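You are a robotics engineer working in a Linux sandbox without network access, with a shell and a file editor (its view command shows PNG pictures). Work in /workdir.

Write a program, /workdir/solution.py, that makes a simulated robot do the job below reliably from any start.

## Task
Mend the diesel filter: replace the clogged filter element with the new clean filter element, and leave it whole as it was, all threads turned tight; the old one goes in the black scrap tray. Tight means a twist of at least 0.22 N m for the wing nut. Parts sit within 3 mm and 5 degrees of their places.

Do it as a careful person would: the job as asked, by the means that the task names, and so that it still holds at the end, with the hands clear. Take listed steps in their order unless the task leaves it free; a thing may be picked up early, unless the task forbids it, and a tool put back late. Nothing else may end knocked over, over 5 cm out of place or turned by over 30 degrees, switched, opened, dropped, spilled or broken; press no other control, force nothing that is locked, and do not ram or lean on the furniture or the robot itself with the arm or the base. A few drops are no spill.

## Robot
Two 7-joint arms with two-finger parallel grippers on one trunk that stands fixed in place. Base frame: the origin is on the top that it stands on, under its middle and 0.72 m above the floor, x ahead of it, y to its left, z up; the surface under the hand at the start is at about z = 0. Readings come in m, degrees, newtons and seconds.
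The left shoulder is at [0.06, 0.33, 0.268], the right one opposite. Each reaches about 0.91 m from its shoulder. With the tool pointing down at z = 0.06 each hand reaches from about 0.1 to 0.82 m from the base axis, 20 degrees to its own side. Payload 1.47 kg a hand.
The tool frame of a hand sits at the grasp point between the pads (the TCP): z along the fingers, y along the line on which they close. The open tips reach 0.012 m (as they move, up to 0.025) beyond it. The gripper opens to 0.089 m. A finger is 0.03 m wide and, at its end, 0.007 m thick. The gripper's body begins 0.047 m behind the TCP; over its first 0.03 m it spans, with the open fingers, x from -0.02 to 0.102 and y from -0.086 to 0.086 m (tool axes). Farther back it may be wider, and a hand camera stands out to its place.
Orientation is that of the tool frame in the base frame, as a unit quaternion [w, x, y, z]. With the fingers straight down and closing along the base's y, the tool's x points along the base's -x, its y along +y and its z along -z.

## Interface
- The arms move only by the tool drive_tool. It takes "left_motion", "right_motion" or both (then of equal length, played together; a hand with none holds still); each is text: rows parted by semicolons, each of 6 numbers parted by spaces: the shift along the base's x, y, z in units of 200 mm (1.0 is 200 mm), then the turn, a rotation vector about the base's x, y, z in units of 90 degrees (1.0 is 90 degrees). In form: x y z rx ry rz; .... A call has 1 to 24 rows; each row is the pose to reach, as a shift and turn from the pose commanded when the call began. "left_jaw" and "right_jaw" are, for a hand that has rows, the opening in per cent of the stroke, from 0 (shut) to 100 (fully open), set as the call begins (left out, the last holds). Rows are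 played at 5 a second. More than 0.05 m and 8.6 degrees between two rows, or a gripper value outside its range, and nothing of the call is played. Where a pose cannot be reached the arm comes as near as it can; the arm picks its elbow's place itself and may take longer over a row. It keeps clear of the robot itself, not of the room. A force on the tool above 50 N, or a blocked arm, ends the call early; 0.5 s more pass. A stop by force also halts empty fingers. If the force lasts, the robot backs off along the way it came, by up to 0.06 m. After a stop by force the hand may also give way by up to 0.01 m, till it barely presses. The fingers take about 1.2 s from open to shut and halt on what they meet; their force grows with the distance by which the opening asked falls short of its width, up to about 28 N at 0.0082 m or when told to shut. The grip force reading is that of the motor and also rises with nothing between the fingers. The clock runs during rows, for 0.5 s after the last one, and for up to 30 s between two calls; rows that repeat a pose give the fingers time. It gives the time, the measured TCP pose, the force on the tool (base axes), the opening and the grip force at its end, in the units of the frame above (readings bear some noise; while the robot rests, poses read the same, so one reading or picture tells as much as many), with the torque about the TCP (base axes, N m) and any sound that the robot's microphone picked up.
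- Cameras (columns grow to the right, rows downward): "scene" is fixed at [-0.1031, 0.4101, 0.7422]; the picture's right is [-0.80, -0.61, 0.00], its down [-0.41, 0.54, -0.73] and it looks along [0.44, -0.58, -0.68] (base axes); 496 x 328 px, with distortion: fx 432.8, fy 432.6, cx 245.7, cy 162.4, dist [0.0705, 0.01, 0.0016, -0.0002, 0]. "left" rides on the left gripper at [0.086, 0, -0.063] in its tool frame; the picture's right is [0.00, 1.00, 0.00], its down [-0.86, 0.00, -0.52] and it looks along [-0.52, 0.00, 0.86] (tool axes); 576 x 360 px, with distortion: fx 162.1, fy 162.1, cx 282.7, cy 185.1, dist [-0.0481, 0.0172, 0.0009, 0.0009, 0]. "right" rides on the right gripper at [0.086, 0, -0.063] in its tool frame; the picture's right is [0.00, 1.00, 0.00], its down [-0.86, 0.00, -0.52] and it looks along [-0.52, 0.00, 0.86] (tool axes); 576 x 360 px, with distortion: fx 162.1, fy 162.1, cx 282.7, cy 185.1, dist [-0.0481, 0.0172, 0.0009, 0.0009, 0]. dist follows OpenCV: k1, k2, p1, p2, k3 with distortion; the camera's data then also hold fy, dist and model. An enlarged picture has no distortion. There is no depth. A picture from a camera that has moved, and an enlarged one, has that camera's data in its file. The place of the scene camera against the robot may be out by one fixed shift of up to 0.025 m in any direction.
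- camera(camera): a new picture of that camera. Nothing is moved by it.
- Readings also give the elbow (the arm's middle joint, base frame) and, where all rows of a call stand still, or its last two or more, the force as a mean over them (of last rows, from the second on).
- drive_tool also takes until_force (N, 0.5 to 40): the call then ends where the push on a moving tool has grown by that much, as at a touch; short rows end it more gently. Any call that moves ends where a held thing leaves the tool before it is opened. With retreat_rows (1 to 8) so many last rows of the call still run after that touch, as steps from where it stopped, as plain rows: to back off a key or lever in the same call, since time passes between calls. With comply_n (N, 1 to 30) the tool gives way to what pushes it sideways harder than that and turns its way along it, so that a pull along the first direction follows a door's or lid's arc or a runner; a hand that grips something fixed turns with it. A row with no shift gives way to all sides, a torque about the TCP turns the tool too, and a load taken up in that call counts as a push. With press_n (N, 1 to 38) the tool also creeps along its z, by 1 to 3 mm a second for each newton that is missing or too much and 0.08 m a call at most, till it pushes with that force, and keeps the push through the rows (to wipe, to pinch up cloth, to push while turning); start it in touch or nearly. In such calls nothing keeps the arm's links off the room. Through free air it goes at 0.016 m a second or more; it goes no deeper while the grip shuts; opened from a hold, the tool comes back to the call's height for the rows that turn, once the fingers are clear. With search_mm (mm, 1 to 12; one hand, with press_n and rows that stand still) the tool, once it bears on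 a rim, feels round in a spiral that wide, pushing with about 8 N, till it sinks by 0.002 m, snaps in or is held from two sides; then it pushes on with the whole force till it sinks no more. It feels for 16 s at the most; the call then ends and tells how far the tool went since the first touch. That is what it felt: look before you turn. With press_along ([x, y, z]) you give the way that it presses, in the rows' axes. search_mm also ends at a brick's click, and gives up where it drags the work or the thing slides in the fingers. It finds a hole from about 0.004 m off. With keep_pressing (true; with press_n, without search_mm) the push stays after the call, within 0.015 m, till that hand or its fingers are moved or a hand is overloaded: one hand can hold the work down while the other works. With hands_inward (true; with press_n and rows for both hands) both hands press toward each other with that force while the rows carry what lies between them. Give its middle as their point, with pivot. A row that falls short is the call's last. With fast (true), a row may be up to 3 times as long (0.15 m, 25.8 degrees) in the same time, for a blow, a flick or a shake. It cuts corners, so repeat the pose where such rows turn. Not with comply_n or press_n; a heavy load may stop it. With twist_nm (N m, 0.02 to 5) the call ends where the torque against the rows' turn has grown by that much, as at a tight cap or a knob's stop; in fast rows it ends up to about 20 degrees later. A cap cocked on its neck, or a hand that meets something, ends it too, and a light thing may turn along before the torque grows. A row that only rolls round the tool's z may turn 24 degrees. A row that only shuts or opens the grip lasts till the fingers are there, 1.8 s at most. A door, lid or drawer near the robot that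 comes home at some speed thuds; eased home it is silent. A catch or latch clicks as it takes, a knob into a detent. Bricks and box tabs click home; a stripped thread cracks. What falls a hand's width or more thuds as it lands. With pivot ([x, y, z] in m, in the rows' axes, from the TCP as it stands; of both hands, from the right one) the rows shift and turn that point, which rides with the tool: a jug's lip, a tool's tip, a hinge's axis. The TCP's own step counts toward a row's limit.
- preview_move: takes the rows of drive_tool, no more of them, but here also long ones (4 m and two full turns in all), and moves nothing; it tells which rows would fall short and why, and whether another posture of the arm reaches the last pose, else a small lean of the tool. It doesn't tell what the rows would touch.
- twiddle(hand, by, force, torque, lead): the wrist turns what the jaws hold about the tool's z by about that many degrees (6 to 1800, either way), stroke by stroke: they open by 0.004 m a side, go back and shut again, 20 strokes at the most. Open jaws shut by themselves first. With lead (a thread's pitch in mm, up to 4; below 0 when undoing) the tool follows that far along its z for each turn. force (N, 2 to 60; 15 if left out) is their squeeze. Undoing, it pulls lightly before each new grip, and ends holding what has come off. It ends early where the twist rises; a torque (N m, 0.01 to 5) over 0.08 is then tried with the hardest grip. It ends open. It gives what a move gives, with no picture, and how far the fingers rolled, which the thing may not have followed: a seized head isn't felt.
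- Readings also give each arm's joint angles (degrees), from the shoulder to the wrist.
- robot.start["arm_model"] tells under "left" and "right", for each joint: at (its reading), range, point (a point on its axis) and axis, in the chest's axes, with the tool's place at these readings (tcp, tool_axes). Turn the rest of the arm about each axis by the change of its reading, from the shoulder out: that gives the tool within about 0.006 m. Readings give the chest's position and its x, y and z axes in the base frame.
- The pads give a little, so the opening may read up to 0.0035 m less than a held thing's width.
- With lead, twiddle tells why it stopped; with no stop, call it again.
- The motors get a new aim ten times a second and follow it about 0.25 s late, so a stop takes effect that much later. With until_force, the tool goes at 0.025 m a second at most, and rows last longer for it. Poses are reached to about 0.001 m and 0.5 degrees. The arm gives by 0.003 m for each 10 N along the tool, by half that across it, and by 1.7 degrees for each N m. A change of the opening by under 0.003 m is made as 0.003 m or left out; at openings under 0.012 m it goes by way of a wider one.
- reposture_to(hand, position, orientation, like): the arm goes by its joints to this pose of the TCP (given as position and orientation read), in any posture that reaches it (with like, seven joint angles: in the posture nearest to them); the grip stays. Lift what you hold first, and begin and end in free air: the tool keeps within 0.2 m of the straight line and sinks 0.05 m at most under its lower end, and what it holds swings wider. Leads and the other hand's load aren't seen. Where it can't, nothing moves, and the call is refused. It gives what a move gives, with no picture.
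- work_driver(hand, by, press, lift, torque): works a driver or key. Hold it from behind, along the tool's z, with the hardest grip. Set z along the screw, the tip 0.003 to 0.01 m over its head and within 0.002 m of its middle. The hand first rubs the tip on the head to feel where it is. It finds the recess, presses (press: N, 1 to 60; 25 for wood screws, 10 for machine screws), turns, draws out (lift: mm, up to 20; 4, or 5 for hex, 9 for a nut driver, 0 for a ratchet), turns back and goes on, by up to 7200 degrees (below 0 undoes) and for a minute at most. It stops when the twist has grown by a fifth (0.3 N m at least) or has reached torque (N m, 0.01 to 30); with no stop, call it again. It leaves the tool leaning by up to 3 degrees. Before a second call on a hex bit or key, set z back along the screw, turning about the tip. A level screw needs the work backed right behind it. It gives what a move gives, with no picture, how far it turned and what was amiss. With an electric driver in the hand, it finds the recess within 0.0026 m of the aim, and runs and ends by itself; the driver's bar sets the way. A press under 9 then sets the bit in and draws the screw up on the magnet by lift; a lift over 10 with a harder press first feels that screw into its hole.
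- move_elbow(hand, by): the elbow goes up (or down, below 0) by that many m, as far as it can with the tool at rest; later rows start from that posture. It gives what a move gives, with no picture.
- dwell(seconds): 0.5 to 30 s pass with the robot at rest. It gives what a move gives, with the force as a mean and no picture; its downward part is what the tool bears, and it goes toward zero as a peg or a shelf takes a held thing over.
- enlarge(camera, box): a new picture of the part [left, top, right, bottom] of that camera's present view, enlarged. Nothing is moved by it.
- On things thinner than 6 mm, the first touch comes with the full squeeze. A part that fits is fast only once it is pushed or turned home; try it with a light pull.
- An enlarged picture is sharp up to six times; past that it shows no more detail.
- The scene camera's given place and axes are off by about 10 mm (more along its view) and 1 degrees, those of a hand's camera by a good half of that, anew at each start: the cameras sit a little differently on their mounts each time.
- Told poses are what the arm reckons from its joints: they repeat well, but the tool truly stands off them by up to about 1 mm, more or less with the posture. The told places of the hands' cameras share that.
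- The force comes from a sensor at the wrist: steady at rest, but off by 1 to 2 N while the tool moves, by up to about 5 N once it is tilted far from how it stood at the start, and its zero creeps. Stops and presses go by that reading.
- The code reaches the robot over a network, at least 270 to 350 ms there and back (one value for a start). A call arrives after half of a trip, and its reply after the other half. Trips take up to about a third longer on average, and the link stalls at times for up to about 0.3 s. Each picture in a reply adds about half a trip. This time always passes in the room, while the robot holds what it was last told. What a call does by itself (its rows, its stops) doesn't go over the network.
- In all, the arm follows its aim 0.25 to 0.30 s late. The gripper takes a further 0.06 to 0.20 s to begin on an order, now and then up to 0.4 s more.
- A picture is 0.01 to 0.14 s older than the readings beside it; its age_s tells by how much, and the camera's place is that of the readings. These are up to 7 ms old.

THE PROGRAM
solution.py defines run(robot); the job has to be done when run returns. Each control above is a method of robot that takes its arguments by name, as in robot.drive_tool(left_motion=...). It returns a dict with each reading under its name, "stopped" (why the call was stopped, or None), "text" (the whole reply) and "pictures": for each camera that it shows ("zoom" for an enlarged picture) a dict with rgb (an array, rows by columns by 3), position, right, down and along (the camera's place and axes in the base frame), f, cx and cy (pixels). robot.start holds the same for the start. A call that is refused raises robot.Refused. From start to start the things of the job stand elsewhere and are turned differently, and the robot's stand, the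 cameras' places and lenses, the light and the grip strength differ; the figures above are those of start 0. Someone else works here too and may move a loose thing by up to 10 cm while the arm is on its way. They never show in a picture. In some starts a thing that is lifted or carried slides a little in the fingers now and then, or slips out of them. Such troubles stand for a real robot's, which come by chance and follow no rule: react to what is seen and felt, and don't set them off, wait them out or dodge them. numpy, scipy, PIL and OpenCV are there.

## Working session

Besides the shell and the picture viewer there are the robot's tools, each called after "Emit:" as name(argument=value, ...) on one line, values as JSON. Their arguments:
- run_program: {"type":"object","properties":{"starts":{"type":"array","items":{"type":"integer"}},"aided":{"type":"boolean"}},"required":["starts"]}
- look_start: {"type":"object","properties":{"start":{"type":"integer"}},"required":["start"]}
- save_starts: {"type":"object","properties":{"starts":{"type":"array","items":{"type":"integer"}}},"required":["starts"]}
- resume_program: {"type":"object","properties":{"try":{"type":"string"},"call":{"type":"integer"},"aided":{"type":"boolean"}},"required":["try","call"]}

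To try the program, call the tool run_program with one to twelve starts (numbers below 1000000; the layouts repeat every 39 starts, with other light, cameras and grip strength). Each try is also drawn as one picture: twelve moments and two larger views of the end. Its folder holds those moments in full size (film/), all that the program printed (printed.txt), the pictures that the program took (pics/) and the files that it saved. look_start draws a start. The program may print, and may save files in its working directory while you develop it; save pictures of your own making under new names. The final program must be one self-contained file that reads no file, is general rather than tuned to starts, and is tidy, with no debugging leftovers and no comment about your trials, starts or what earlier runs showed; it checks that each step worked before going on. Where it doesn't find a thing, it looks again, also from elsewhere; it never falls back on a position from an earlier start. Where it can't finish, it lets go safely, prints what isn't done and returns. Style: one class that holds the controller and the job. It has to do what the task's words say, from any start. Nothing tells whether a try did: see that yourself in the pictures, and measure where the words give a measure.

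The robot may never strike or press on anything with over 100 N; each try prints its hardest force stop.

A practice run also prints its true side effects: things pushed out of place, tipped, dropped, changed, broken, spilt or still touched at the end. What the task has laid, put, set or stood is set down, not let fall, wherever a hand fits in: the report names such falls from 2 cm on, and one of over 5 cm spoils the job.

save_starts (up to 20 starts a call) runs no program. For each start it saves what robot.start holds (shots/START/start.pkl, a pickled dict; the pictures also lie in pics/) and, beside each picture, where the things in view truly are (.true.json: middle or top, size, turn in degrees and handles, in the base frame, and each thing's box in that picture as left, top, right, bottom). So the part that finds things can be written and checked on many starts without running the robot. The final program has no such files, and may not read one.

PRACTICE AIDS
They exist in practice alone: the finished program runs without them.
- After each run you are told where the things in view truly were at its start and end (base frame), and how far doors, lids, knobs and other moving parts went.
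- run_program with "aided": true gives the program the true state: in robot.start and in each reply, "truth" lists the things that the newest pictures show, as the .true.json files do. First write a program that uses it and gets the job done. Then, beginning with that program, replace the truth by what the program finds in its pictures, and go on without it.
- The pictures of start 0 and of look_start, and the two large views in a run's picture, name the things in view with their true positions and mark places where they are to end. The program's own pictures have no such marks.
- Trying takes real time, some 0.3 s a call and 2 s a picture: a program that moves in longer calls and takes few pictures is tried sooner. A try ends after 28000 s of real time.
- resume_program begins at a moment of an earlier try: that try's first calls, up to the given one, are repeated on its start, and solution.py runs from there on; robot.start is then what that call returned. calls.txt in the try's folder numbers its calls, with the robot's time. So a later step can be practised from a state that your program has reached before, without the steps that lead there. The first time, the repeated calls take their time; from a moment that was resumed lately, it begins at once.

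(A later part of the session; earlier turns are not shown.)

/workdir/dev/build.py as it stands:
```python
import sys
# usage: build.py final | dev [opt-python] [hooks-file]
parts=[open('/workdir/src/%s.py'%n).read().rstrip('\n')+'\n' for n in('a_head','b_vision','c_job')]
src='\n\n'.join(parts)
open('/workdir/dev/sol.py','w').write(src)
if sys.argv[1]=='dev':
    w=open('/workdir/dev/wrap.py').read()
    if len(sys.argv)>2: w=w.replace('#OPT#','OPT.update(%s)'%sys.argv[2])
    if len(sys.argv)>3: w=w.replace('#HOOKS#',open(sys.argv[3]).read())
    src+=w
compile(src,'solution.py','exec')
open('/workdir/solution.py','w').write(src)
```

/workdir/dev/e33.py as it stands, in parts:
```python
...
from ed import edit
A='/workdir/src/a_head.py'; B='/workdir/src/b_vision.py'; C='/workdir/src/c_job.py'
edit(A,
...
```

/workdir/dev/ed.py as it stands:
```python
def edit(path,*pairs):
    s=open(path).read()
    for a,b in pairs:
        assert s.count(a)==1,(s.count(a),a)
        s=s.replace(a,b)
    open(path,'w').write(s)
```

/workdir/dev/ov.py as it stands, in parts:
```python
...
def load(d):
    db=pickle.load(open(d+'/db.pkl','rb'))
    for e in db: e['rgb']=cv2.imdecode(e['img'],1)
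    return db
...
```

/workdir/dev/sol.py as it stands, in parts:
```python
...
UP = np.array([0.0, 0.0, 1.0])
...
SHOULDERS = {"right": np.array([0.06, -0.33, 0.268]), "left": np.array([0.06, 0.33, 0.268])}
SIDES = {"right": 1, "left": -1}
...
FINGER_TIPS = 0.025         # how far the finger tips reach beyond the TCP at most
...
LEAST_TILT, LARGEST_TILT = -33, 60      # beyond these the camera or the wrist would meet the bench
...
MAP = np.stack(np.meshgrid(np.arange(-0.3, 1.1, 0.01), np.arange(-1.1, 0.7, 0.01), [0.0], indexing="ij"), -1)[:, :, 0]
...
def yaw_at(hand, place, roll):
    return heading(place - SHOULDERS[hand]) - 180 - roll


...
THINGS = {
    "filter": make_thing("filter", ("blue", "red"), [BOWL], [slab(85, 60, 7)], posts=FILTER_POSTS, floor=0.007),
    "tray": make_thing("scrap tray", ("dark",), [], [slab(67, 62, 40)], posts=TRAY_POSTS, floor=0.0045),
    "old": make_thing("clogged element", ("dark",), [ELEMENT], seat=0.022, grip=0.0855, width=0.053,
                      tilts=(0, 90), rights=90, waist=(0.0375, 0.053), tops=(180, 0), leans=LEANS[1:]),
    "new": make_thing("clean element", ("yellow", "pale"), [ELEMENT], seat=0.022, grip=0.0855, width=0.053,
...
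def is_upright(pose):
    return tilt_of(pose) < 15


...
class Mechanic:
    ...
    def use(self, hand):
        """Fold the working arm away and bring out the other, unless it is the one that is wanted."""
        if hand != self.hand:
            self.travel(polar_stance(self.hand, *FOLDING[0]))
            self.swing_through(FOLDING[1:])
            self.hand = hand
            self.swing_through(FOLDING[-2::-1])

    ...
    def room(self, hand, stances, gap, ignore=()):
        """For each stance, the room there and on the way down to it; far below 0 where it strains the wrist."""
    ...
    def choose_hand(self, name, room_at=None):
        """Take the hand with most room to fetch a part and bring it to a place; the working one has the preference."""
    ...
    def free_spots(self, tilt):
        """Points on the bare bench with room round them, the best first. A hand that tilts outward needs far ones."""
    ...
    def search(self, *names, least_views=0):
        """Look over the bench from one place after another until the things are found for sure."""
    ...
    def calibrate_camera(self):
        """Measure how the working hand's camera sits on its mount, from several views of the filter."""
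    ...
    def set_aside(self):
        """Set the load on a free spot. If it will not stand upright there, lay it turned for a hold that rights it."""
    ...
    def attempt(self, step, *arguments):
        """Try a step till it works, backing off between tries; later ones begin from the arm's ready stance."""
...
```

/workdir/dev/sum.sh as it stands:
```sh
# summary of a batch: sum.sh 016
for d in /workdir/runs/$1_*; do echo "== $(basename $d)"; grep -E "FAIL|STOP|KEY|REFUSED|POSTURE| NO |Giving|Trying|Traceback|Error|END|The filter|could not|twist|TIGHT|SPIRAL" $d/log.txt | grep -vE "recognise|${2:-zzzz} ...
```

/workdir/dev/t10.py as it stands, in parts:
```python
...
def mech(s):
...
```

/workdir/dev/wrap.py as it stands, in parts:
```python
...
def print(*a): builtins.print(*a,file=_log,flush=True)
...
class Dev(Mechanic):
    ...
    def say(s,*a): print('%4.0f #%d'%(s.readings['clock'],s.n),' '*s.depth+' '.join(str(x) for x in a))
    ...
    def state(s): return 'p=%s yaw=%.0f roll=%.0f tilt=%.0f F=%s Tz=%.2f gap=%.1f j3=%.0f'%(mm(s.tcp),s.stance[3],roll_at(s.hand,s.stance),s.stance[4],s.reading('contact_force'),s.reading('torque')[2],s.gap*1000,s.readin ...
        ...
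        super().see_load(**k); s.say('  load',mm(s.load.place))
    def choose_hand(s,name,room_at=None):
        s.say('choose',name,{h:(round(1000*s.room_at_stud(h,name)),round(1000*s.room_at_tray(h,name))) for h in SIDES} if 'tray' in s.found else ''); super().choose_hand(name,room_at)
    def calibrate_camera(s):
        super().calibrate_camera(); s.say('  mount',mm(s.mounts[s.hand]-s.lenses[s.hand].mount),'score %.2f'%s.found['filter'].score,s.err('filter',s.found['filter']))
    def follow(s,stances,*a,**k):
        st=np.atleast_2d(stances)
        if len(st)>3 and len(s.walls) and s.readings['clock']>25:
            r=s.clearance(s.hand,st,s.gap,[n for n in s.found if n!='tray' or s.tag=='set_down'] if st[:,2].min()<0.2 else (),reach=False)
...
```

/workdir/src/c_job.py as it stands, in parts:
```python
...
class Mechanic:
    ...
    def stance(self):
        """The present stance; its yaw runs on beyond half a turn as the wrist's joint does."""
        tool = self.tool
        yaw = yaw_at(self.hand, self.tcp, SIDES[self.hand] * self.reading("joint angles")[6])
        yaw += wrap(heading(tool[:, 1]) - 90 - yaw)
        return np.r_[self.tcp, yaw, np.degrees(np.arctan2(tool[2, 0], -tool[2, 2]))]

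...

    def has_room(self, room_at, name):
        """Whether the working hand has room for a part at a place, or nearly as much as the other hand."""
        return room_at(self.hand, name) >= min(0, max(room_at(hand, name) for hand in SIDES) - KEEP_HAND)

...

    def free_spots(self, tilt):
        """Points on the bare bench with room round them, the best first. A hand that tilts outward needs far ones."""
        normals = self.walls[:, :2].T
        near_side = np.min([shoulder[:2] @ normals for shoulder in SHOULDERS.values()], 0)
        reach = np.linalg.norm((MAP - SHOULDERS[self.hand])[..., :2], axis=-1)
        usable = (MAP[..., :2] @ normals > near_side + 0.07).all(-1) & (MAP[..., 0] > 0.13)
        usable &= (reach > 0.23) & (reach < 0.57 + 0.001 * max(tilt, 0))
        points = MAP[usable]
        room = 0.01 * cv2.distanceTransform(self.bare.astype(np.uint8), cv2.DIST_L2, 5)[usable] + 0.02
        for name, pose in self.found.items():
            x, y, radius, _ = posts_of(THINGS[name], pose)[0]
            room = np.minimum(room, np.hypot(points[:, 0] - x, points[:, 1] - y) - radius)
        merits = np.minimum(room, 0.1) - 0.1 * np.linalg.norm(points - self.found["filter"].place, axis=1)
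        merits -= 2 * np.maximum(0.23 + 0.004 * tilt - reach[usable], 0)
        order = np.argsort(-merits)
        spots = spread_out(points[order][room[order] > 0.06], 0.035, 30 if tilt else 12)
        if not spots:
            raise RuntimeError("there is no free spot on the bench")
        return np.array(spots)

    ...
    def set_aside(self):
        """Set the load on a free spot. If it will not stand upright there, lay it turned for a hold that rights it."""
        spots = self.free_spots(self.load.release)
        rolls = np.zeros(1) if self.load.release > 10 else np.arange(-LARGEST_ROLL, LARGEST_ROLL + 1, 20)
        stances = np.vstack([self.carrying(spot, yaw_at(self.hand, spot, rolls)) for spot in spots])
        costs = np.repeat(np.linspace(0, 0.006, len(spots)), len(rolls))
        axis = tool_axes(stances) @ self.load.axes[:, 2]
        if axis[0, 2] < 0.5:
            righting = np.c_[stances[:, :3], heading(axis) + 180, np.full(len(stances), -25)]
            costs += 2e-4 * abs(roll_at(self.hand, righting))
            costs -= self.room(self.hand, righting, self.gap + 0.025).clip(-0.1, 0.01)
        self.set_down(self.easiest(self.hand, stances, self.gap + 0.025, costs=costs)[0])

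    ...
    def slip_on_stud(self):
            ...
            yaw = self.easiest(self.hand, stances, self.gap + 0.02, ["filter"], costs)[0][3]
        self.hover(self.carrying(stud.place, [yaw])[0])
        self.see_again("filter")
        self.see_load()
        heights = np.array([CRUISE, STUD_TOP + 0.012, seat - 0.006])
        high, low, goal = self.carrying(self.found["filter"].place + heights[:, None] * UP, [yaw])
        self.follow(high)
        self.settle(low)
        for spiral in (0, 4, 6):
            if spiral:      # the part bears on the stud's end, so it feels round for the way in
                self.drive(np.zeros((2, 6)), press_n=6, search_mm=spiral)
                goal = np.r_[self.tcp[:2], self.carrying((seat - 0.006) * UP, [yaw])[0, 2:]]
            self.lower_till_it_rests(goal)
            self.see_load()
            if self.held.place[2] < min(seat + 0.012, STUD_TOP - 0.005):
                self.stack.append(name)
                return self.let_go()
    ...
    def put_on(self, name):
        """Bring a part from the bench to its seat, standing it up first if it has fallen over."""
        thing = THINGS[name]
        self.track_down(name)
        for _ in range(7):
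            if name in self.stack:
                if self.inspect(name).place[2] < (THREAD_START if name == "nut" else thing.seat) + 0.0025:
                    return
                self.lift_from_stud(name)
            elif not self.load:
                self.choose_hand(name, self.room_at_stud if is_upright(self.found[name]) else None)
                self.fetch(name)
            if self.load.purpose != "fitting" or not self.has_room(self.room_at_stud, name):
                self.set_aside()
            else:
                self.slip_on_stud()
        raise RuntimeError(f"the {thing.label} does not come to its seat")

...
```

```bash
cd /workdir && cat > dev/t20.py <<'E'
import sys,glob,re; sys.path.insert(0,'/workdir/dev')
from t10 import *
import sol
last={}
for f in sorted(glob.glob('runs/03[1-9]_start*/state.pkl')+glob.glob('runs/02[4-9]_start*/state.pkl')):
    st=pickle.load(open(f,'rb'))
    if 'filter' in st['found'] and 'tray' in st['found'] and 'leaflet' in st: last[int(re.search(r'start(\d+)',f)[1])%39]=st
old=sol.spread_out
for s in sorted(last):
    m,th=mech(s)
    for k,v in last[s].items(): setattr(m,k,v)
    m.stack=['new','cup','lid']; out='%2d %s'%(s,m.found['filter'].place[:2])
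    for h in SIDES:
        m.hand=h; out+=' | '+h[0]
        for mult in (1,10):
            sol.spread_out=lambda p,d,c: old(p,d,c*mult)
            try: spots=m.free_spots(60)
            except RuntimeError: out+=' none'; continue
            stances=np.c_[spots+0.024*UP,yaw_at(h,spots,0),np.full(len(spots),60)]
            r=m.room(h,stances,0.07); out+=' n=%3d best %4.0f at %s'%(len(spots),r.max()*1000,spots[r.argmax(),:2])
    print(out)
E
python3 dev/t20.py
```

```text
 0 [0.197 0.003] | r n= 30 best   30 at [0.45 0.11] n=145 best   35 at [ 0.49 -0.54] | l n= 30 best   35 at [0.42 0.01] n= 72 best   35 at [0.42 0.01]
 1 [ 0.333 -0.25 ] | r n= 30 best   35 at [ 0.5  -0.67] n=103 best   35 at [ 0.5  -0.67] | l n= 30 best   27 at [ 0.21 -0.12] n= 70 best   27 at [ 0.21 -0.12]
 2 [ 0.135 -0.161] | r n= 30 best    9 at [0.39 0.13] n=178 best   35 at [0.36 0.2 ] | l n= 30 best   35 at [ 0.33 -0.06] n=113 best   35 at [ 0.33 -0.06]
 3 [ 0.196 -0.033] | r n= 30 best   13 at [0.44 0.08] n=167 best   35 at [ 0.63 -0.48] | l n= 30 best   35 at [ 0.44 -0.03] n= 61 best   35 at [ 0.44 -0.03]
 4 [0.162 0.014] | r n= 30 best   35 at [0.43 0.17] n=138 best   35 at [0.43 0.17] | l n= 30 best   35 at [ 0.39 -0.01] n= 58 best   35 at [ 0.39 -0.01]
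 5 [ 0.196 -0.137] | r n= 30 best  -12 at [0.34 0.2 ] n=174 best   35 at [ 0.54 -0.64] | l n= 30 best   35 at [0.52 0.22] n= 83 best   35 at [0.52 0.22]
 6 [ 0.241 -0.246] | r n= 30 best   17 at [0.24 0.15] n=197 best   35 at [0.42 0.15] | l n= 30 best   35 at [ 0.33 -0.06] n= 98 best   35 at [ 0.33 -0.06]
 7 [ 0.235 -0.166] | r n= 30 best  -14 at [0.16 0.13] n=161 best   22 at [0.29 0.24] | l n= 30 best   35 at [ 0.41 -0.06] n=113 best   35 at [ 0.41 -0.06]
 8 [0.194 0.074] | r n= 30 best   35 at [ 0.53 -0.34] n=120 best   35 at [ 0.53 -0.34] | l n= 30 best   35 at [0.48 0.22] n= 37 best   35 at [0.48 0.22]
 9 [0.178 0.005] | r n= 30 best   23 at [ 0.51 -0.19] n=138 best   35 at [ 0.48 -0.21] | l n= 30 best    8 at [ 0.36 -0.05] n= 41 best    8 at [ 0.36 -0.05]
10 [ 0.179 -0.04 ] | r n= 30 best   -3 at [0.4  0.11] n=141 best   35 at [ 0.51 -0.47] | l n= 30 best   35 at [0.52 0.23] n= 70 best   35 at [0.52 0.23]
11 [ 0.212 -0.011] | r n= 30 best   -2 at [ 0.53 -0.4 ] n=123 best   35 at [ 0.51 -0.48] | l n= 30 best   35 at [0.54 0.25] n= 56 best   35 at [0.54 0.25]
12 [ 0.166 -0.179] | r n= 30 best   23 at [0.29 0.25] n=125 best   35 at [ 0.52 -0.66] | l n= 30 best    8 at [ 0.33 -0.15] n= 64 best    8 at [ 0.33 -0.15]
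13 [ 0.229 -0.251] | r n= 30 best   35 at [ 0.47 -0.56] n=127 best   35 at [ 0.47 -0.56] | l n= 30 best   23 at [ 0.21 -0.08] n= 73 best   23 at [ 0.21 -0.08]
14 [0.28  0.112] | r n= 30 best   35 at [ 0.53 -0.37] n=124 best   35 at [ 0.53 -0.37] | l n= 30 best   -3 at [ 0.27 -0.26] n= 41 best   -1 at [0.43 0.25]
15 [ 0.17  -0.006] | r n= 30 best    7 at [0.4  0.06] n=165 best   35 at [ 0.56 -0.54] | l n= 30 best   30 at [0.39 0.05] n= 44 best   30 at [0.39 0.05]
16 [ 0.288 -0.255] | r n= 30 best   28 at [0.25 0.11] n=207 best   35 at [0.27 0.14] | l n= 30 best   35 at [ 0.42 -0.1 ] n=130 best   35 at [ 0.42 -0.1 ]
17 [ 0.148 -0.149] | r n= 30 best   -2 at [0.21 0.22] n=209 best   35 at [0.4 0.2] | l n= 30 best   35 at [ 0.35 -0.12] n= 99 best   35 at [ 0.35 -0.12]
18 [0.201 0.102] | r n= 30 best   35 at [ 0.51 -0.47] n= 92 best   35 at [ 0.51 -0.47] | l n= 30 best   35 at [0.49 0.25] n= 54 best   35 at [0.49 0.25]
19 [ 0.252 -0.278] | r n= 30 best   35 at [0.25 0.14] n=120 best   35 at [0.25 0.14] | l n= 30 best   35 at [ 0.33 -0.11] n= 94 best   35 at [ 0.33 -0.11]
20 [ 0.284 -0.2  ] | r n= 30 best   10 at [0.22 0.17] n=194 best   35 at [0.33 0.22] | l n= 30 best   35 at [0.5  0.23] n= 79 best   35 at [0.5  0.23]
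21 [ 0.18  -0.019] | r n= 30 best   35 at [ 0.51 -0.49] n=112 best   35 at [ 0.51 -0.49] | l n= 30 best   34 at [0.53 0.25] n= 49 best   34 at [0.53 0.25]
23 [ 0.328 -0.162] | r n= 30 best   21 at [ 0.53 -0.31] n=117 best   23 at [0.21 0.08] | l n= 30 best   16 at [ 0.23 -0.03] n= 52 best   16 at [ 0.23 -0.03]
25 [ 0.225 -0.174] | r n= 30 best  -21 at [ 0.49 -0.15] n=237 best   35 at [0.29 0.25] | l n= 30 best   35 at [ 0.4  -0.07] n=100 best   35 at [ 0.4  -0.07]
26 [0.171 0.161] | r n= 30 best   35 at [ 0.47 -0.1 ] n=147 best   35 at [ 0.47 -0.1 ] | l n= 30 best   35 at [ 0.46 -0.14] n= 75 best   35 at [ 0.46 -0.14]
27 [0.222 0.058] | r n= 30 best   22 at [ 0.52 -0.46] n=131 best   35 at [ 0.49 -0.21] | l n= 30 best  -23 at [ 0.22 -0.15] n= 40 best  -12 at [ 0.17 -0.1 ]
28 [ 0.365 -0.197] | r n= 30 best   35 at [0.23 0.11] n=139 best   35 at [0.23 0.11] | l n= 30 best   30 at [ 0.24 -0.09] n= 84 best   30 at [ 0.24 -0.09]
29 [0.224 0.058] | r n= 30 best   31 at [0.49 0.13] n=166 best   35 at [ 0.53 -0.36] | l n= 30 best   35 at [0.52 0.21] n= 74 best   35 at [0.52 0.21]
30 [0.206 0.012] | r n= 30 best   20 at [ 0.51 -0.48] n=111 best   35 at [ 0.49 -0.52] | l n= 30 best   31 at [0.5  0.26] n= 43 best   31 at [0.5  0.26]
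31 [ 0.192 -0.072] | r n= 30 best    2 at [0.4 0. ] n=141 best   35 at [ 0.57 -0.55] | l n= 30 best   35 at [0.51 0.19] n= 71 best   35 at [0.51 0.19]
32 [0.196 0.084] | r n= 30 best   35 at [0.41 0.18] n=119 best   35 at [0.41 0.18] | l n= 30 best   35 at [0.53 0.24] n= 75 best   35 at [0.53 0.24]
34 [ 0.329 -0.188] | r n= 30 best   35 at [0.23 0.19] n=109 best   35 at [0.23 0.19] | l n= 30 best   28 at [ 0.24 -0.04] n= 73 best   28 at [ 0.24 -0.04]
35 [0.234 0.051] | r n= 30 best   35 at [ 0.52 -0.43] n=128 best   35 at [ 0.52 -0.43] | l n= 30 best   34 at [0.49 0.25] n= 43 best   34 at [0.49 0.25]
36 [ 0.258 -0.084] | r n= 30 best    3 at [ 0.47 -0.09] n=144 best   35 at [ 0.48 -0.47] | l n= 30 best   16 at [0.4 0. ] n= 70 best   16 at [0.4 0. ]
37 [ 0.202 -0.147] | r n= 30 best    4 at [0.33 0.21] n=173 best   35 at [ 0.59 -0.6 ] | l n= 30 best   35 at [0.52 0.22] n= 71 best   35 at [0.52 0.22]
38 [ 0.178 -0.032] | r n= 30 best   13 at [ 0.56 -0.44] n=137 best   35 at [ 0.55 -0.54] | l n= 30 best    2 at [0.36 0.05] n= 31 best    2 at [0.36 0.05]
```

```bash
cd /workdir && python3 - <<'E'
import sys; sys.path.insert(0,'dev')
from ed import edit
edit('src/c_job.py',
('''    def has_room(self, room_at, name):''','''    def room_to_right(self, hand, name):
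        spots = self.free_spots(hand, LARGEST_TILT)
        stances = np.c_[spots + FINGER_TIPS * UP, yaw_at(hand, spots, 0), np.full(len(spots), LARGEST_TILT)]
        return self.room(hand, stances, THINGS[name].waist[1] + 0.02, [name]).max()

    def has_room(self, room_at, name):'''),
('def free_spots(self, tilt):','def free_spots(self, hand, tilt):'),
('reach = np.linalg.norm((MAP - SHOULDERS[self.hand])[..., :2], axis=-1)','reach = np.linalg.norm((MAP - SHOULDERS[hand])[..., :2], axis=-1)'),
('0.035, 30 if tilt else 12)','0.035, 150 if tilt else 12)'),
('''        spots = self.free_spots(self.load.release)
''','''        if self.load.purpose == "righting" and not self.has_room(self.room_to_right, self.load.name):
            self.load.release = self.stance[4]      # it is left for the other hand to right
        spots = self.free_spots(self.hand, self.load.release)
'''),
('costs = np.repeat(np.linspace(0, 0.006, len(spots)), len(rolls))','costs = np.repeat(0.0018 * np.sqrt(np.arange(len(spots))), len(rolls))'),
('self.room_at_stud if is_upright(self.found[name]) else None)','self.room_at_stud if is_upright(self.found[name]) else self.room_to_right)'),
('for spiral in (0, 4, 6):','for spiral in (0, 1.5, 4, 6):'),
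)
E
grep -n "free_spots" -r src dev/*.py; cat dev/h_drop.py; cat dev/h_lost.py; cat dev/h_off.py
```

```text
src/c_job.py:267:        spots = self.free_spots(hand, LARGEST_TILT)
src/c_job.py:286:    def free_spots(self, hand, tilt):
src/c_job.py:591:        spots = self.free_spots(self.hand, self.load.release)
dev/e3.py:246:        spots, yaws = self.free_spots(), np.arange(0, 360, 20)
dev/e3.py:248:        spots, yaws = self.free_spots(), np.arange(0, 360, 20)
dev/e30.py:127:('''    def free_spots(self):
dev/e30.py:128:        """Points on the bare bench with room round them, the best first."""''','''    def free_spots(self, tilt):
dev/e30.py:230:        spots = self.free_spots(self.load.release)
dev/e31.py:56:edit('/workdir/dev/h_drop.py',('s.free_spots()[0]','s.free_spots(0)[0]'),
dev/h_drop.py:16:        p,tilt=[(stud+0.006*d,0),(stud+rng.uniform(0.04,0.1)*d,rng.uniform(0,10)),(min(s.free_spots(0),key=lambda p:np.linalg.norm(p-(0.36,-0.05,0))),rng.choice([-25,25]))][kind]
dev/h_tips.py:14:        spots=s.free_spots(); c=np.array([np.r_[p[:2],0.03,yaw_at(s.hand,p,0),60] for p in spots])
dev/sol.py:1001:    def free_spots(self, tilt):
dev/sol.py:1304:        spots = self.free_spots(self.load.release)
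dev/t20.py:17:            try: spots=m.free_spots(60)
    def layout(s):
        tab={(0.36, -0.14, 0.4, 0.36, 0.16, 0.4): 0, (0.36, -0.53, 0.33, 0.31, -0.06, 0.41): 1, (0.35, -0.54, 0.4, 0.32, -0.06, 0.4): 2, (0.34, -0.2, 0.38, 0.32, 0.04, 0.39): 3, (0.34, -0.19, 0.38, 0.37, 0.13, 0.36): 4, (0.43, -0.49, 0.41, 0.39, -0.0, 0.39): 5, (0.4, -0.47, 0.38, 0.39, -0.02, 0.38): 6, (0.37, -0.39, 0.4, 0.46, -0.02, 0.31): 7, (0.32, -0.05, 0.39, 0.38, 0.27, 0.33): 8, (0.55, -0.33, 0.36, 0.37, 0.13, 0.4): 9, (0.37, -0.28, 0.38, 0.32, 0.03, 0.41): 10, (0.34, -0.19, 0.34, 0.38, 0.08, 0.39): 11, (0.38, -0.54, 0.32, 0.32, -0.03, 0.41): 12, (0.38, -0.44, 0.34, 0.46, -0.0, 0.34): 13, (0.46, 0.02, 0.33, 0.36, 0.42, 0.34): 14, (0.34, -0.2, 0.38, 0.37, 0.13, 0.34): 15, (0.39, -0.44, 0.36, 0.32, -0.05, 0.41): 16, (0.41, -0.43, 0.31, 0.39, -0.05, 0.31): 17, (0.39, 0.02, 0.38, 0.39, 0.43, 0.4): 18, (0.4, -0.45, 0.38, 0.32, -0.05, 0.39): 19, (0.35, -0.51, 0.32, 0.39, -0.07, 0.34): 20, (0.34, -0.2, 0.35, 0.37, 0.12, 0.36): 21, (0.41, -0.21, 0.32, 0.37, 0.14, 0.33): 22, (0.38, -0.41, 0.39, 0.32, -0.05, 0.41): 23, (0.32, -0.04, 0.37, 0.33, 0.21, 0.41): 24, (0.34, -0.42, 0.39, 0.32, -0.05, 0.39): 25, (0.39, 0.0, 0.39, 0.36, 0.53, 0.34): 26, (0.55, -0.33, 0.36, 0.34, 0.31, 0.41): 27, (0.39, -0.44, 0.31, 0.39, -0.02, 0.37): 28, (0.51, -0.09, 0.33, 0.33, 0.21, 0.37): 29, (0.36, -0.16, 0.36, 0.37, 0.12, 0.36): 30, (0.43, -0.44, 0.35, 0.46, -0.03, 0.36): 31, (0.46, -0.01, 0.37, 0.37, 0.46, 0.39): 32, (0.38, -0.1, 0.31, 0.33, 0.21, 0.39): 33, (0.32, -0.38, 0.36, 0.38, -0.08, 0.34): 34, (0.39, -0.06, 0.31, 0.37, 0.28, 0.35): 35, (0.42, -0.42, 0.34, 0.46, -0.01, 0.34): 36, (0.39, -0.44, 0.41, 0.32, -0.05, 0.4): 37, (0.33, -0.22, 0.39, 0.53, 0.08, 0.35): 38}
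        p=np.r_[s.robot.start['right_position'],s.robot.start['left_position']]
        return tab[min(tab,key=lambda k:np.linalg.norm(p-k))]
    def slip_on_stud(s):
        if getattr(s,'fetching',0): raise StopIteration
        return super().slip_on_stud()
    def get(s,name):
        s.fetching=1
        try: s.put_on(name)
        except StopIteration: pass
        finally: s.fetching=0
        if not s.load: s.lift_from_stud(name)
    def drop(s,rng,kind):
        name=s.load.name; stud=s.found['filter'].place; d=direction(np.array(rng.uniform(-80,80)))
        p,tilt=[(stud+0.006*d,0),(stud+rng.uniform(0.04,0.1)*d,rng.uniform(0,10)),(min(s.free_spots(0),key=lambda p:np.linalg.norm(p-(0.36,-0.05,0))),rng.choice([-25,25]))][kind]
        s.rise(); s.load.release=tilt; s.travel(s.carrying(p+CRUISE*UP,[yaw_at(s.hand,p,0)])[0])
        s.say('DROP',name,kind,mm(p),tilt); s.load=None; s.truth.pop(NM[name],0)
        s.drive([np.r_[d*0.012*k*(kind>0),0,0,0] for k in (1,2,3,3,3,3,3,3,3,3)],0.088)
        s.call('camera',camera='scene'); s.call('camera',camera=s.hand); t=s.truth.get(NM[name])
        s.say('LIES',name,t and (t['centre'],t['tilt'],t['yaw'],mm(np.array(t['centre'])-stud)))
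    def test(s):
        n=s.layout(); name,kinds=OPT['plan'][n]; rng=np.random.default_rng(n+OPT.get('seed',0))
        s.attempt(s.get_ready); s.attempt(s.survey)
        for part in ('nut','lid','cup','old'):
            if name=='new' and 0 not in kinds: break
            s.attempt(s.take_off,part)
            if part==name: break
        for kind in kinds:
            if not s.load: s.attempt(s.get,name)
            try: s.drop(rng,kind)
            except RuntimeError as e:
                s.say('HARNESS',e); s.back_off()
                if s.load: s.load.release=0
            if name=='old':
                s.attempt(s.take_off,'old'); s.say('RECOVERED'); break
            else:
                s.attempt(s.get,name); s.say('RECOVERED')
            if s.readings["clock"]>1100: break
        s.leave()
    def test(s):
        s.hand='right'; s.stack=['new','cup','lid']; s.scrapped=True
        s.walls=np.array(OPT['walls']); s.mounts={'right':np.array(OPT['mount'])}
        s.bare=cv2.imdecode(np.frombuffer(bytes.fromhex(OPT['bare']),np.uint8),0)>0
        s.found={k:SimpleNamespace(place=np.array(p),axes=np.array(a),score=0.6) for k,(p,a) in OPT['found'].items()}
        s.survey()
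        s.attempt(s.tighten_nut); s.leave()
_init=Dev.__init__
def _i(s,robot):
    st=dict(robot.start); pics={}
    for h in SIDES: r=robot.camera(camera=h); pics[h]=r['pictures'][h]
    st.update(robot.dwell(seconds=0.5)); st['pictures']=pics
    class R:
        def __getattr__(_,k): return st if k=='start' else getattr(robot,k)
    _init(s,R()); s.search0=s.search
    def srch(*n,least_views=0):
        if not least_views: s.search0(*n)
    s.search=srch
Dev.__init__=_i
    def see_again(s,name):
        v=super().see_again(name)
        if name=='filter' and s.tag=='slip_on_stud':
            s.rng=getattr(s,'rng',None) or np.random.default_rng(int(1e4*abs(s.found['filter'].place[0])))
            o=s.rng.uniform(0.0015,0.004)*direction(s.rng.uniform(0,360)); s.found['filter'].place=s.found['filter'].place+o
            s.say('SPIRAL offset',s.load.name,mm(o),mm(np.linalg.norm(o)))
        return v
```

```bash
cd /workdir && python3 - <<'E'
import sys; sys.path.insert(0,'dev')
from ed import edit
edit('dev/h_drop.py',
('s.free_spots(0),key=lambda p:np.linalg.norm(p-(0.36,-0.05,0))),rng.choice([-25,25]))][kind]','s.free_spots(s.hand,0),key=lambda p:np.linalg.norm(p-(0.36,-0.05,0))),rng.choice([-25,25])),(np.array([0.3,0.3,0]),-25)][kind]'),
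('''    def get(s,name):''','''    def choose_hand(s,name,room_at=None):
        if getattr(s,'force',0):
            s.use(s.force)
            if s.hand not in s.mounts: s.calibrate_camera()
        else:
            s.say('choose',name,{h:round(1000*room_at(h,name)) for h in SIDES} if room_at else ''); super().choose_hand(name,room_at)
    def get(s,name):'''),
('''            if not s.load: s.attempt(s.get,name)
''','''            if kind==3 and s.hand=='right':
                if s.load: s.set_aside()
                s.force='left'
            if not s.load: s.attempt(s.get,name)
            s.force=0
'''))
E
python3 dev/build.py dev "dict(jpg=1,main='test',seed=77,plan={5:('nut',[2,1,2]),7:('cup',[2,2,1]),10:('new',[2,1,2]),11:('lid',[2,1,2]),14:('nut',[3,3,2]),17:('new',[2,2,1]),25:('nut',[2,2,1]),27:('nut',[3,3,2]),36:('cup',[2,1,2]),37:('lid',[2,2,1]),38:('cup',[3,3,2]),9:('new',[3,3,2])})" dev/h_drop.py
```

```text
(no output)
```

Emit:
run_program(starts=[161,163,166,167,170,173,181,183,192,193,194,165], aided=true)

```text
start 161: the program ran to its end; ended at 0 s after 0 calls; force stops 0; side effects: none; picture: runs/037_start161/film.png
truly, at the start (base frame, m): filter bowl middle [0.196, -0.139, 0.076], turned -92.0 degrees; clean filter element middle [0.215, 0.031, 0.038], turned -29.0 degrees; filter lid middle [0.196, -0.139, 0.091], turned -92.0 degrees; wing nut middle [0.196, -0.139, 0.147], turned -92.0 degrees; scrap top [0.319, -0.341, 0.004], turned -60.0 degrees; leaflet middle [0.586, -0.134, 0.133], turned -75.0 degrees; black scrap tray middle [0.319, -0.341, 0.02], turned -60.0 degrees
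truly, at the end (base frame, m): filter bowl middle [0.196, -0.139, 0.076], turned -92.0 degrees; clean filter element middle [0.215, 0.031, 0.038], turned -29.0 degrees; filter lid middle [0.196, -0.139, 0.091], turned -92.0 degrees; wing nut middle [0.196, -0.139, 0.147], turned -92.0 degrees; scrap top [0.319, -0.341, 0.004], turned -60.0 degrees; leaflet middle [0.586, -0.134, 0.133], turned -75.0 degrees; black scrap tray middle [0.319, -0.341, 0.02], turned -60.0 degrees

start 163: the program ran to its end; ended at 0 s after 0 calls; force stops 0; side effects: none; picture: runs/037_start163/film.png
truly, at the start (base frame, m): filter bowl middle [0.236, -0.167, 0.076], turned -5.0 degrees; clean filter element middle [0.196, 0.006, 0.038], turned 75.0 degrees; filter lid middle [0.236, -0.167, 0.091], turned -5.0 degrees; wing nut middle [0.236, -0.167, 0.147], turned -5.0 degrees; scrap top [0.325, -0.495, 0.004], turned -119.0 degrees; leaflet middle [0.583, -0.311, 0.133], turned -106.0 degrees; black scrap tray middle [0.325, -0.495, 0.02], turned -119.0 degrees
truly, at the end (base frame, m): filter bowl middle [0.236, -0.167, 0.076], turned -5.0 degrees; clean filter element middle [0.196, 0.006, 0.038], turned 75.0 degrees; filter lid middle [0.236, -0.167, 0.091], turned -5.0 degrees; wing nut middle [0.236, -0.167, 0.147], turned -5.0 degrees; scrap top [0.325, -0.495, 0.004], turned -119.0 degrees; leaflet middle [0.583, -0.311, 0.133], turned -106.0 degrees; black scrap tray middle [0.325, -0.495, 0.02], turned -119.0 degrees

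start 166: the program ran to its end; ended at 818 s after 382 calls; force stops 0; side effects: none; picture: runs/037_start166/film.png
truly, at the start (base frame, m): filter bowl middle [0.178, -0.041, 0.076], turned -82.0 degrees; clean filter element middle [0.267, 0.15, 0.038], turned -166.0 degrees; filter lid middle [0.178, -0.041, 0.091], turned -82.0 degrees; wing nut middle [0.178, -0.041, 0.147], turned -82.0 degrees; scrap top [0.23, -0.233, 0.004], turned -80.0 degrees; leaflet middle [0.551, -0.128, 0.133], turned -93.0 degrees; black scrap tray middle [0.23, -0.233, 0.02], turned -80.0 degrees
truly, at the end (base frame, m): filter bowl middle [0.178, -0.041, 0.076], turned -82.0 degrees; clean filter element middle [0.267, 0.15, 0.038], turned -166.0 degrees; brass clamp cup middle [0.178, -0.041, 0.105], turned -82.0 degrees; filter lid middle [0.664, 0.191, 0.035], turned 10.0 degrees; wing nut middle [0.328, 0.032, 0.009], turned -116.0 degrees; clogged filter element middle [0.178, -0.041, 0.06], turned -82.0 degrees; scrap top [0.23, -0.233, 0.004], turned -80.0 degrees; leaflet middle [0.577, -0.131, 0.133], turned -97.0 degrees

start 167: the program ran to its end; ended at 0 s after 0 calls; force stops 0; side effects: none; picture: runs/037_start167/film.png
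truly, at the start (base frame, m): filter bowl middle [0.212, -0.012, 0.076], turned -74.0 degrees; clean filter element middle [0.161, 0.148, 0.038], turned -39.0 degrees; filter lid middle [0.212, -0.012, 0.091], turned -74.0 degrees; wing nut middle [0.212, -0.012, 0.147], turned -74.0 degrees; scrap top [0.241, -0.246, 0.004], turned -59.0 degrees; leaflet middle [0.555, -0.101, 0.133], turned -89.0 degrees; black scrap tray middle [0.241, -0.246, 0.02], turned -59.0 degrees
truly, at the end (base frame, m): filter bowl middle [0.212, -0.012, 0.076], turned -74.0 degrees; clean filter element middle [0.161, 0.148, 0.038], turned -39.0 degrees; filter lid middle [0.212, -0.012, 0.091], turned -74.0 degrees; wing nut middle [0.212, -0.012, 0.147], turned -74.0 degrees; scrap top [0.241, -0.246, 0.004], turned -59.0 degrees; leaflet middle [0.555, -0.101, 0.133], turned -89.0 degrees; black scrap tray middle [0.241, -0.246, 0.02], turned -59.0 degrees

start 170: the program ran to its end; ended at 0 s after 0 calls; force stops 0; side effects: none; picture: runs/037_start170/film.png
truly, at the start (base frame, m): filter bowl middle [0.277, 0.112, 0.076], turned -146.0 degrees; clean filter element middle [0.187, 0.334, 0.038], turned -49.0 degrees; filter lid middle [0.277, 0.112, 0.091], turned -146.0 degrees; wing nut middle [0.277, 0.112, 0.147], turned -146.0 degrees; scrap top [0.124, -0.154, 0.004], turned -71.0 degrees; leaflet middle [0.551, -0.018, 0.133], turned -77.0 degrees
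truly, at the end (base frame, m): filter bowl middle [0.277, 0.112, 0.076], turned -146.0 degrees; clean filter element middle [0.187, 0.334, 0.038], turned -49.0 degrees; filter lid middle [0.277, 0.112, 0.091], turned -146.0 degrees; wing nut middle [0.277, 0.112, 0.147], turned -146.0 degrees; scrap top [0.124, -0.154, 0.004], turned -71.0 degrees; leaflet middle [0.551, -0.018, 0.133], turned -77.0 degrees

start 173: the program ran to its end; ended at 0 s after 0 calls; force stops 0; side effects: none; picture: runs/037_start173/film.png
truly, at the start (base frame, m): filter bowl middle [0.148, -0.15, 0.076], turned -116.0 degrees; clean filter element middle [0.303, -0.233, 0.038], turned 44.0 degrees; filter lid middle [0.148, -0.15, 0.091], turned -116.0 degrees; wing nut middle [0.148, -0.15, 0.147], turned -116.0 degrees; scrap top [0.278, -0.417, 0.004], turned -102.0 degrees; black scrap tray middle [0.278, -0.417, 0.02], turned -102.0 degrees; leaflet middle [0.612, -0.118, 0.133], turned -81.0 degrees
truly, at the end (base frame, m): filter bowl middle [0.148, -0.15, 0.076], turned -116.0 degrees; clean filter element middle [0.303, -0.233, 0.038], turned 44.0 degrees; filter lid middle [0.148, -0.15, 0.091], turned -116.0 degrees; wing nut middle [0.148, -0.15, 0.147], turned -116.0 degrees; scrap top [0.278, -0.417, 0.004], turned -102.0 degrees; black scrap tray middle [0.278, -0.417, 0.02], turned -102.0 degrees; leaflet middle [0.612, -0.118, 0.133], turned -81.0 degrees

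start 181: the program ran to its end; ended at 0 s after 0 calls; force stops 0; side effects: none; picture: runs/037_start181/film.png
truly, at the start (base frame, m): filter bowl middle [0.224, -0.175, 0.076], turned -45.0 degrees; clean filter element middle [0.147, 0.006, 0.038], turned 156.0 degrees; filter lid middle [0.224, -0.175, 0.091], turned -45.0 degrees; wing nut middle [0.224, -0.175, 0.147], turned -45.0 degrees; scrap top [0.235, -0.392, 0.004], turned -109.0 degrees; black scrap tray middle [0.235, -0.392, 0.02], turned -109.0 degrees
truly, at the end (base frame, m): filter bowl middle [0.224, -0.175, 0.076], turned -45.0 degrees; clean filter element middle [0.147, 0.006, 0.038], turned 156.0 degrees; filter lid middle [0.224, -0.175, 0.091], turned -45.0 degrees; wing nut middle [0.224, -0.175, 0.147], turned -45.0 degrees; scrap top [0.235, -0.392, 0.004], turned -109.0 degrees; black scrap tray middle [0.235, -0.392, 0.02], turned -109.0 degrees

start 183: the program ran to its end; ended at 4986 s after 916 calls; force stops 0; side effects: none; picture: runs/037_start183/film.png
truly, at the start (base frame, m): filter bowl middle [0.222, 0.057, 0.076], turned -105.0 degrees; clean filter element middle [0.215, 0.264, 0.038], turned 47.0 degrees; filter lid middle [0.222, 0.057, 0.091], turned -105.0 degrees; wing nut middle [0.222, 0.057, 0.147], turned -105.0 degrees; leaflet middle [0.502, 0.131, 0.133], turned -89.0 degrees
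truly, at the end (base frame, m): filter bowl middle [0.222, 0.057, 0.076], turned -105.0 degrees; clean filter element middle [0.219, 0.273, 0.038], turned 43.0 degrees; filter lid middle [0.222, 0.057, 0.091], turned -105.0 degrees; wing nut middle [0.156, 0.341, 0.009], turned 29.0 degrees; scrap top [0.022, -0.167, 0.004], turned -54.0 degrees; leaflet middle [0.502, 0.131, 0.133], turned -89.0 degrees

start 192: the program ran to its end; ended at 281 s after 150 calls; force stops 0; side effects: ff element was dropped, not set down; picture: runs/037_start192/film.png
truly, at the start (base frame, m): filter bowl middle [0.26, -0.084, 0.076], turned 14.0 degrees; clean filter element middle [0.171, 0.045, 0.038], turned 155.0 degrees; filter lid middle [0.26, -0.084, 0.091], turned 14.0 degrees; wing nut middle [0.26, -0.084, 0.147], turned 14.0 degrees; scrap top [0.369, -0.273, 0.004], turned -74.0 degrees; black scrap tray middle [0.369, -0.273, 0.02], turned -74.0 degrees; leaflet middle [0.563, 0.142, 0.133], turned -45.0 degrees
truly, at the end (base frame, m): filter bowl middle [0.26, -0.084, 0.076], turned 14.0 degrees; clean filter element middle [0.259, 0.121, 0.038], turned -58.0 degrees; filter lid middle [0.26, -0.084, 0.091], turned 14.0 degrees; wing nut middle [0.26, -0.084, 0.147], turned 14.0 degrees; scrap top [0.369, -0.274, 0.004], turned -75.0 degrees; leaflet middle [0.563, 0.142, 0.133], turned -45.0 degrees

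start 193: the program ran to its end; ended at 0 s after 0 calls; force stops 0; side effects: none; picture: runs/037_start193/film.png
truly, at the start (base frame, m): filter bowl middle [0.204, -0.149, 0.076], turned -77.0 degrees; clean filter element middle [0.191, 0.05, 0.038], turned 26.0 degrees; filter lid middle [0.204, -0.149, 0.091], turned -77.0 degrees; wing nut middle [0.204, -0.149, 0.147], turned -77.0 degrees; scrap top [0.224, -0.369, 0.004], turned -92.0 degrees; black scrap tray middle [0.224, -0.369, 0.02], turned -92.0 degrees; leaflet middle [0.529, -0.156, 0.133], turned -91.0 degrees
truly, at the end (base frame, m): filter bowl middle [0.204, -0.149, 0.076], turned -77.0 degrees; clean filter element middle [0.191, 0.05, 0.038], turned 26.0 degrees; filter lid middle [0.204, -0.149, 0.091], turned -77.0 degrees; wing nut middle [0.204, -0.149, 0.147], turned -77.0 degrees; scrap top [0.224, -0.369, 0.004], turned -92.0 degrees; black scrap tray middle [0.224, -0.369, 0.02], turned -92.0 degrees; leaflet middle [0.529, -0.156, 0.133], turned -91.0 degrees

start 194: the program ran to its end; ended at 0 s after 0 calls; force stops 0; side effects: none; picture: runs/037_start194/film.png
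truly, at the start (base frame, m): filter bowl middle [0.178, -0.032, 0.076], turned -115.0 degrees; clean filter element middle [0.194, 0.156, 0.038], turned -51.0 degrees; filter lid middle [0.178, -0.032, 0.091], turned -115.0 degrees; wing nut middle [0.178, -0.032, 0.147], turned -115.0 degrees; scrap top [0.245, -0.286, 0.004], turned -118.0 degrees; leaflet middle [0.505, -0.03, 0.133], turned -87.0 degrees; black scrap tray middle [0.245, -0.286, 0.02], turned -118.0 degrees
truly, at the end (base frame, m): filter bowl middle [0.178, -0.032, 0.076], turned -115.0 degrees; clean filter element middle [0.194, 0.156, 0.038], turned -51.0 degrees; filter lid middle [0.178, -0.032, 0.091], turned -115.0 degrees; wing nut middle [0.178, -0.032, 0.147], turned -115.0 degrees; scrap top [0.245, -0.286, 0.004], turned -118.0 degrees; leaflet middle [0.505, -0.03, 0.133], turned -87.0 degrees; black scrap tray middle [0.245, -0.286, 0.02], turned -118.0 degrees

start 165: the program ran to its end; ended at 355 s after 181 calls; force stops 0; side effects: ff element was dropped, not set down; picture: runs/037_start165/film.png
truly, at the start (base frame, m): filter bowl middle [0.177, 0.005, 0.076], turned -70.0 degrees; clean filter element middle [0.095, 0.185, 0.038], turned -51.0 degrees; filter lid middle [0.177, 0.005, 0.091], turned -70.0 degrees; wing nut middle [0.177, 0.005, 0.147], turned -70.0 degrees; leaflet middle [0.486, 0.144, 0.133], turned -80.0 degrees
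truly, at the end (base frame, m): filter bowl middle [0.177, 0.005, 0.076], turned -70.0 degrees; clean filter element middle [0.31, -0.151, 0.038], turned 5.0 degrees; filter lid middle [0.177, 0.005, 0.091], turned -70.0 degrees; wing nut middle [0.177, 0.005, 0.147], turned -70.0 degrees; scrap top [0.091, -0.192, 0.004], turned -90.0 degrees; black scrap tray middle [0.091, -0.192, 0.02], turned -90.0 degrees; leaflet middle [0.49, 0.143, 0.133], turned -81.0 degrees
```

```bash
cd /workdir; sh dev/sum.sh 037 "twist| NO " 200 | cut -c1-220 | grep -v "^  File\|^    \|Traceback" | head -150
```

```text
== 037_start161
KeyError: 34
END real 0 cpu 0 elbow-wall 9 elbow-dev 0
== 037_start163
KeyError: 34
END real 0 cpu 0 elbow-wall 9 elbow-dev 0
== 037_start165
 168 #86 KEY heard thud
 228 #117 KEY heard thud
 273 #141   TIGHT -17 left [329.0 278.6 105.6] [-340.     0.2]
 288 #147 KEY heard thud
END real 283 cpu 25 elbow-wall 0.182 right use 25 elbow-dev 0.167 left pick_up 99
== 037_start166
 303 #158    KEY heard thud
 303 #158    STOP stopped in row 4 (right hand): the held thing left the tool; the commanded pose is now the measured one
 303 #158    FAIL set_down the part has slipped from the fingers p=[380.3 -9.6 170.2] yaw=-25 roll=-110 tilt=0 F=[-0.1  0.6 -0.3] Tz=0.00 gap=0.0 j3=-26
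Trying again: the part has slipped from the fingers.
 503 #213 KEY heard thud
 535 #233  FAIL put_on the lid is not to be seen p=[439.3 -199.5 420.5] yaw=-180 roll=19 tilt=-0 F=[ 0.2  0.7 -0.4] Tz=0.00 gap=49.5 j3=1
Trying again: the lid is not to be seen.
 575 #254  FAIL put_on the lid is not to be seen p=[439.7 -200.3 419.8] yaw=-180 roll=19 tilt=0 F=[ 0.1  0.8 -0.7] Tz=0.00 gap=49.5 j3=1
Trying again: the lid is not to be seen.
 618 #277  FAIL put_on the lid is not to be seen p=[439.5 -199.4 420.5] yaw=-180 roll=19 tilt=-0 F=[ 0.1  0.5 -0.2] Tz=0.00 gap=49.5 j3=-7
Trying again: the lid is not to be seen.
 656 #297  FAIL put_on the lid is not to be seen p=[439.8 -199.4 419.8] yaw=-180 roll=19 tilt=0 F=[ 0.1  0.3 -0.8] Tz=0.00 gap=49.5 j3=3
Trying again: the lid is not to be seen.
 697 #319  FAIL put_on the lid is not to be seen p=[439.9 -199.5 419.9] yaw=-180 roll=19 tilt=0 F=[ 0.3  0.7 -0.3] Tz=0.00 gap=49.5 j3=-0
Trying again: the lid is not to be seen.
 737 #340  FAIL put_on the lid is not to be seen p=[439.9 -200.0 419.8] yaw=-180 roll=19 tilt=0 F=[ 0.1  0.6 -0.5] Tz=0.00 gap=49.5 j3=-6
Trying again: the lid is not to be seen.
 776 #360  FAIL put_on the lid is not to be seen p=[439.7 -199.6 420.1] yaw=-180 roll=19 tilt=0 F=[ 0.1  1.1 -0.5] Tz=-0.01 gap=49.5 j3=3
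Trying again: the lid is not to be seen.
 817 #382  FAIL put_on the lid is not to be seen p=[439.8 -199.5 420.2] yaw=-180 roll=19 tilt=0 F=[ 0.4  1.3 -0.4] Tz=-0.01 gap=49.5 j3=-1
RuntimeError: the lid is not to be seen
END real 853 cpu 163 elbow-wall 0.185 right calibrate_camera 20 elbow-dev 0.1 right set_down 191
== 037_start167
KeyError: 15
END real 0 cpu 0 elbow-wall 9 elbow-dev 0
== 037_start170
KeyError: 18
END real 0 cpu 0 elbow-wall 9 elbow-dev 0
== 037_start173
KeyError: 1
END real 0 cpu 0 elbow-wall 9 elbow-dev 0
== 037_start181
KeyError: 16
END real 0 cpu 0 elbow-wall 9 elbow-dev 0
== 037_start183
 392 #197    FAIL pick_up the wing nut is not where it was p=[279.5 -139.6 81.3] yaw=-309 roll=64 tilt=0 F=[ 0.1  0.5 -0.4] Tz=0.00 gap=42.8 j3=12
Trying again: the wing nut is not where it was.
 455 #218 KEY heard thud
1092 #317    FAIL pick_up the wing nut is not where it was p=[184.1 293.7 83.5] yaw=-220 roll=24 tilt=-33 F=[ 0.3  0.4 -2.9] Tz=0.06 gap=70.0 j3=0
Trying again: the wing nut is not where it was.
1725 #412    FAIL pick_up the wing nut is not where it was p=[157.0 9.7 94.7] yaw=-330 roll=77 tilt=-20 F=[-0.1  0.7  0.4] Tz=-0.03 gap=70.0 j3=21
Trying again: the wing nut is not where it was.
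2416 #515    FAIL pick_up the wing nut is not where it was p=[167.9 -6.0 89.9] yaw=-290 roll=38 tilt=-33 F=[ 0.6  1.  -0.4] Tz=0.02 gap=70.0 j3=26
Trying again: the wing nut is not where it was.
2776 #574    FAIL pick_up the wing nut is not where it was p=[193.3 -49.3 92.6] yaw=-280 roll=29 tilt=-33 F=[ 0.3  0.2 -0.8] Tz=0.03 gap=70.0 j3=30
Trying again: the wing nut is not where it was.
3146 #632    FAIL pick_up the wing nut is not where it was p=[216.3 -43.8 89.2] yaw=-250 roll=3 tilt=-33 F=[ 0.2  0.1 -1.4] Tz=0.04 gap=70.0 j3=28
Trying again: the wing nut is not where it was.
3810 #736    FAIL pick_up the wing nut is not where it was p=[167.2 14.2 95.8] yaw=-320 roll=69 tilt=-20 F=[-0.7  0.1  1. ] Tz=-0.01 gap=70.0 j3=16
Trying again: the wing nut is not where it was.
4357 #822    FAIL pick_up the wing nut is not where it was p=[199.8 283.3 89.9] yaw=-180 roll=-19 tilt=-20 F=[-3.1 -0.6  4.5] Tz=0.04 gap=72.0 j3=-9
Trying again: the wing nut is not where it was.
4922 #916    FAIL pick_up there is no room to take the wing nut p=[260.4 239.8 419.6] yaw=-180 roll=-24 tilt=-0 F=[-2.1  0.8  0.3] Tz=0.01 gap=58.0 j3=1
RuntimeError: there is no room to take the wing nut
END real 6874 cpu 3988 elbow-wall 0.213 right set_down 164 elbow-dev 0.079 right set_down 163
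== 037_start192
  99 #54 KEY heard thud
 227 #121 KEY heard thud
END real 238 cpu 19 elbow-wall 0.377 right set_down 100 elbow-dev 0.097 right calibrate_camera 19
== 037_start193
KeyError: 12
END real 0 cpu 0 elbow-wall 9 elbow-dev 0
== 037_start194
KeyError: 22
END real 0 cpu 0 elbow-wall 9 elbow-dev 0
```

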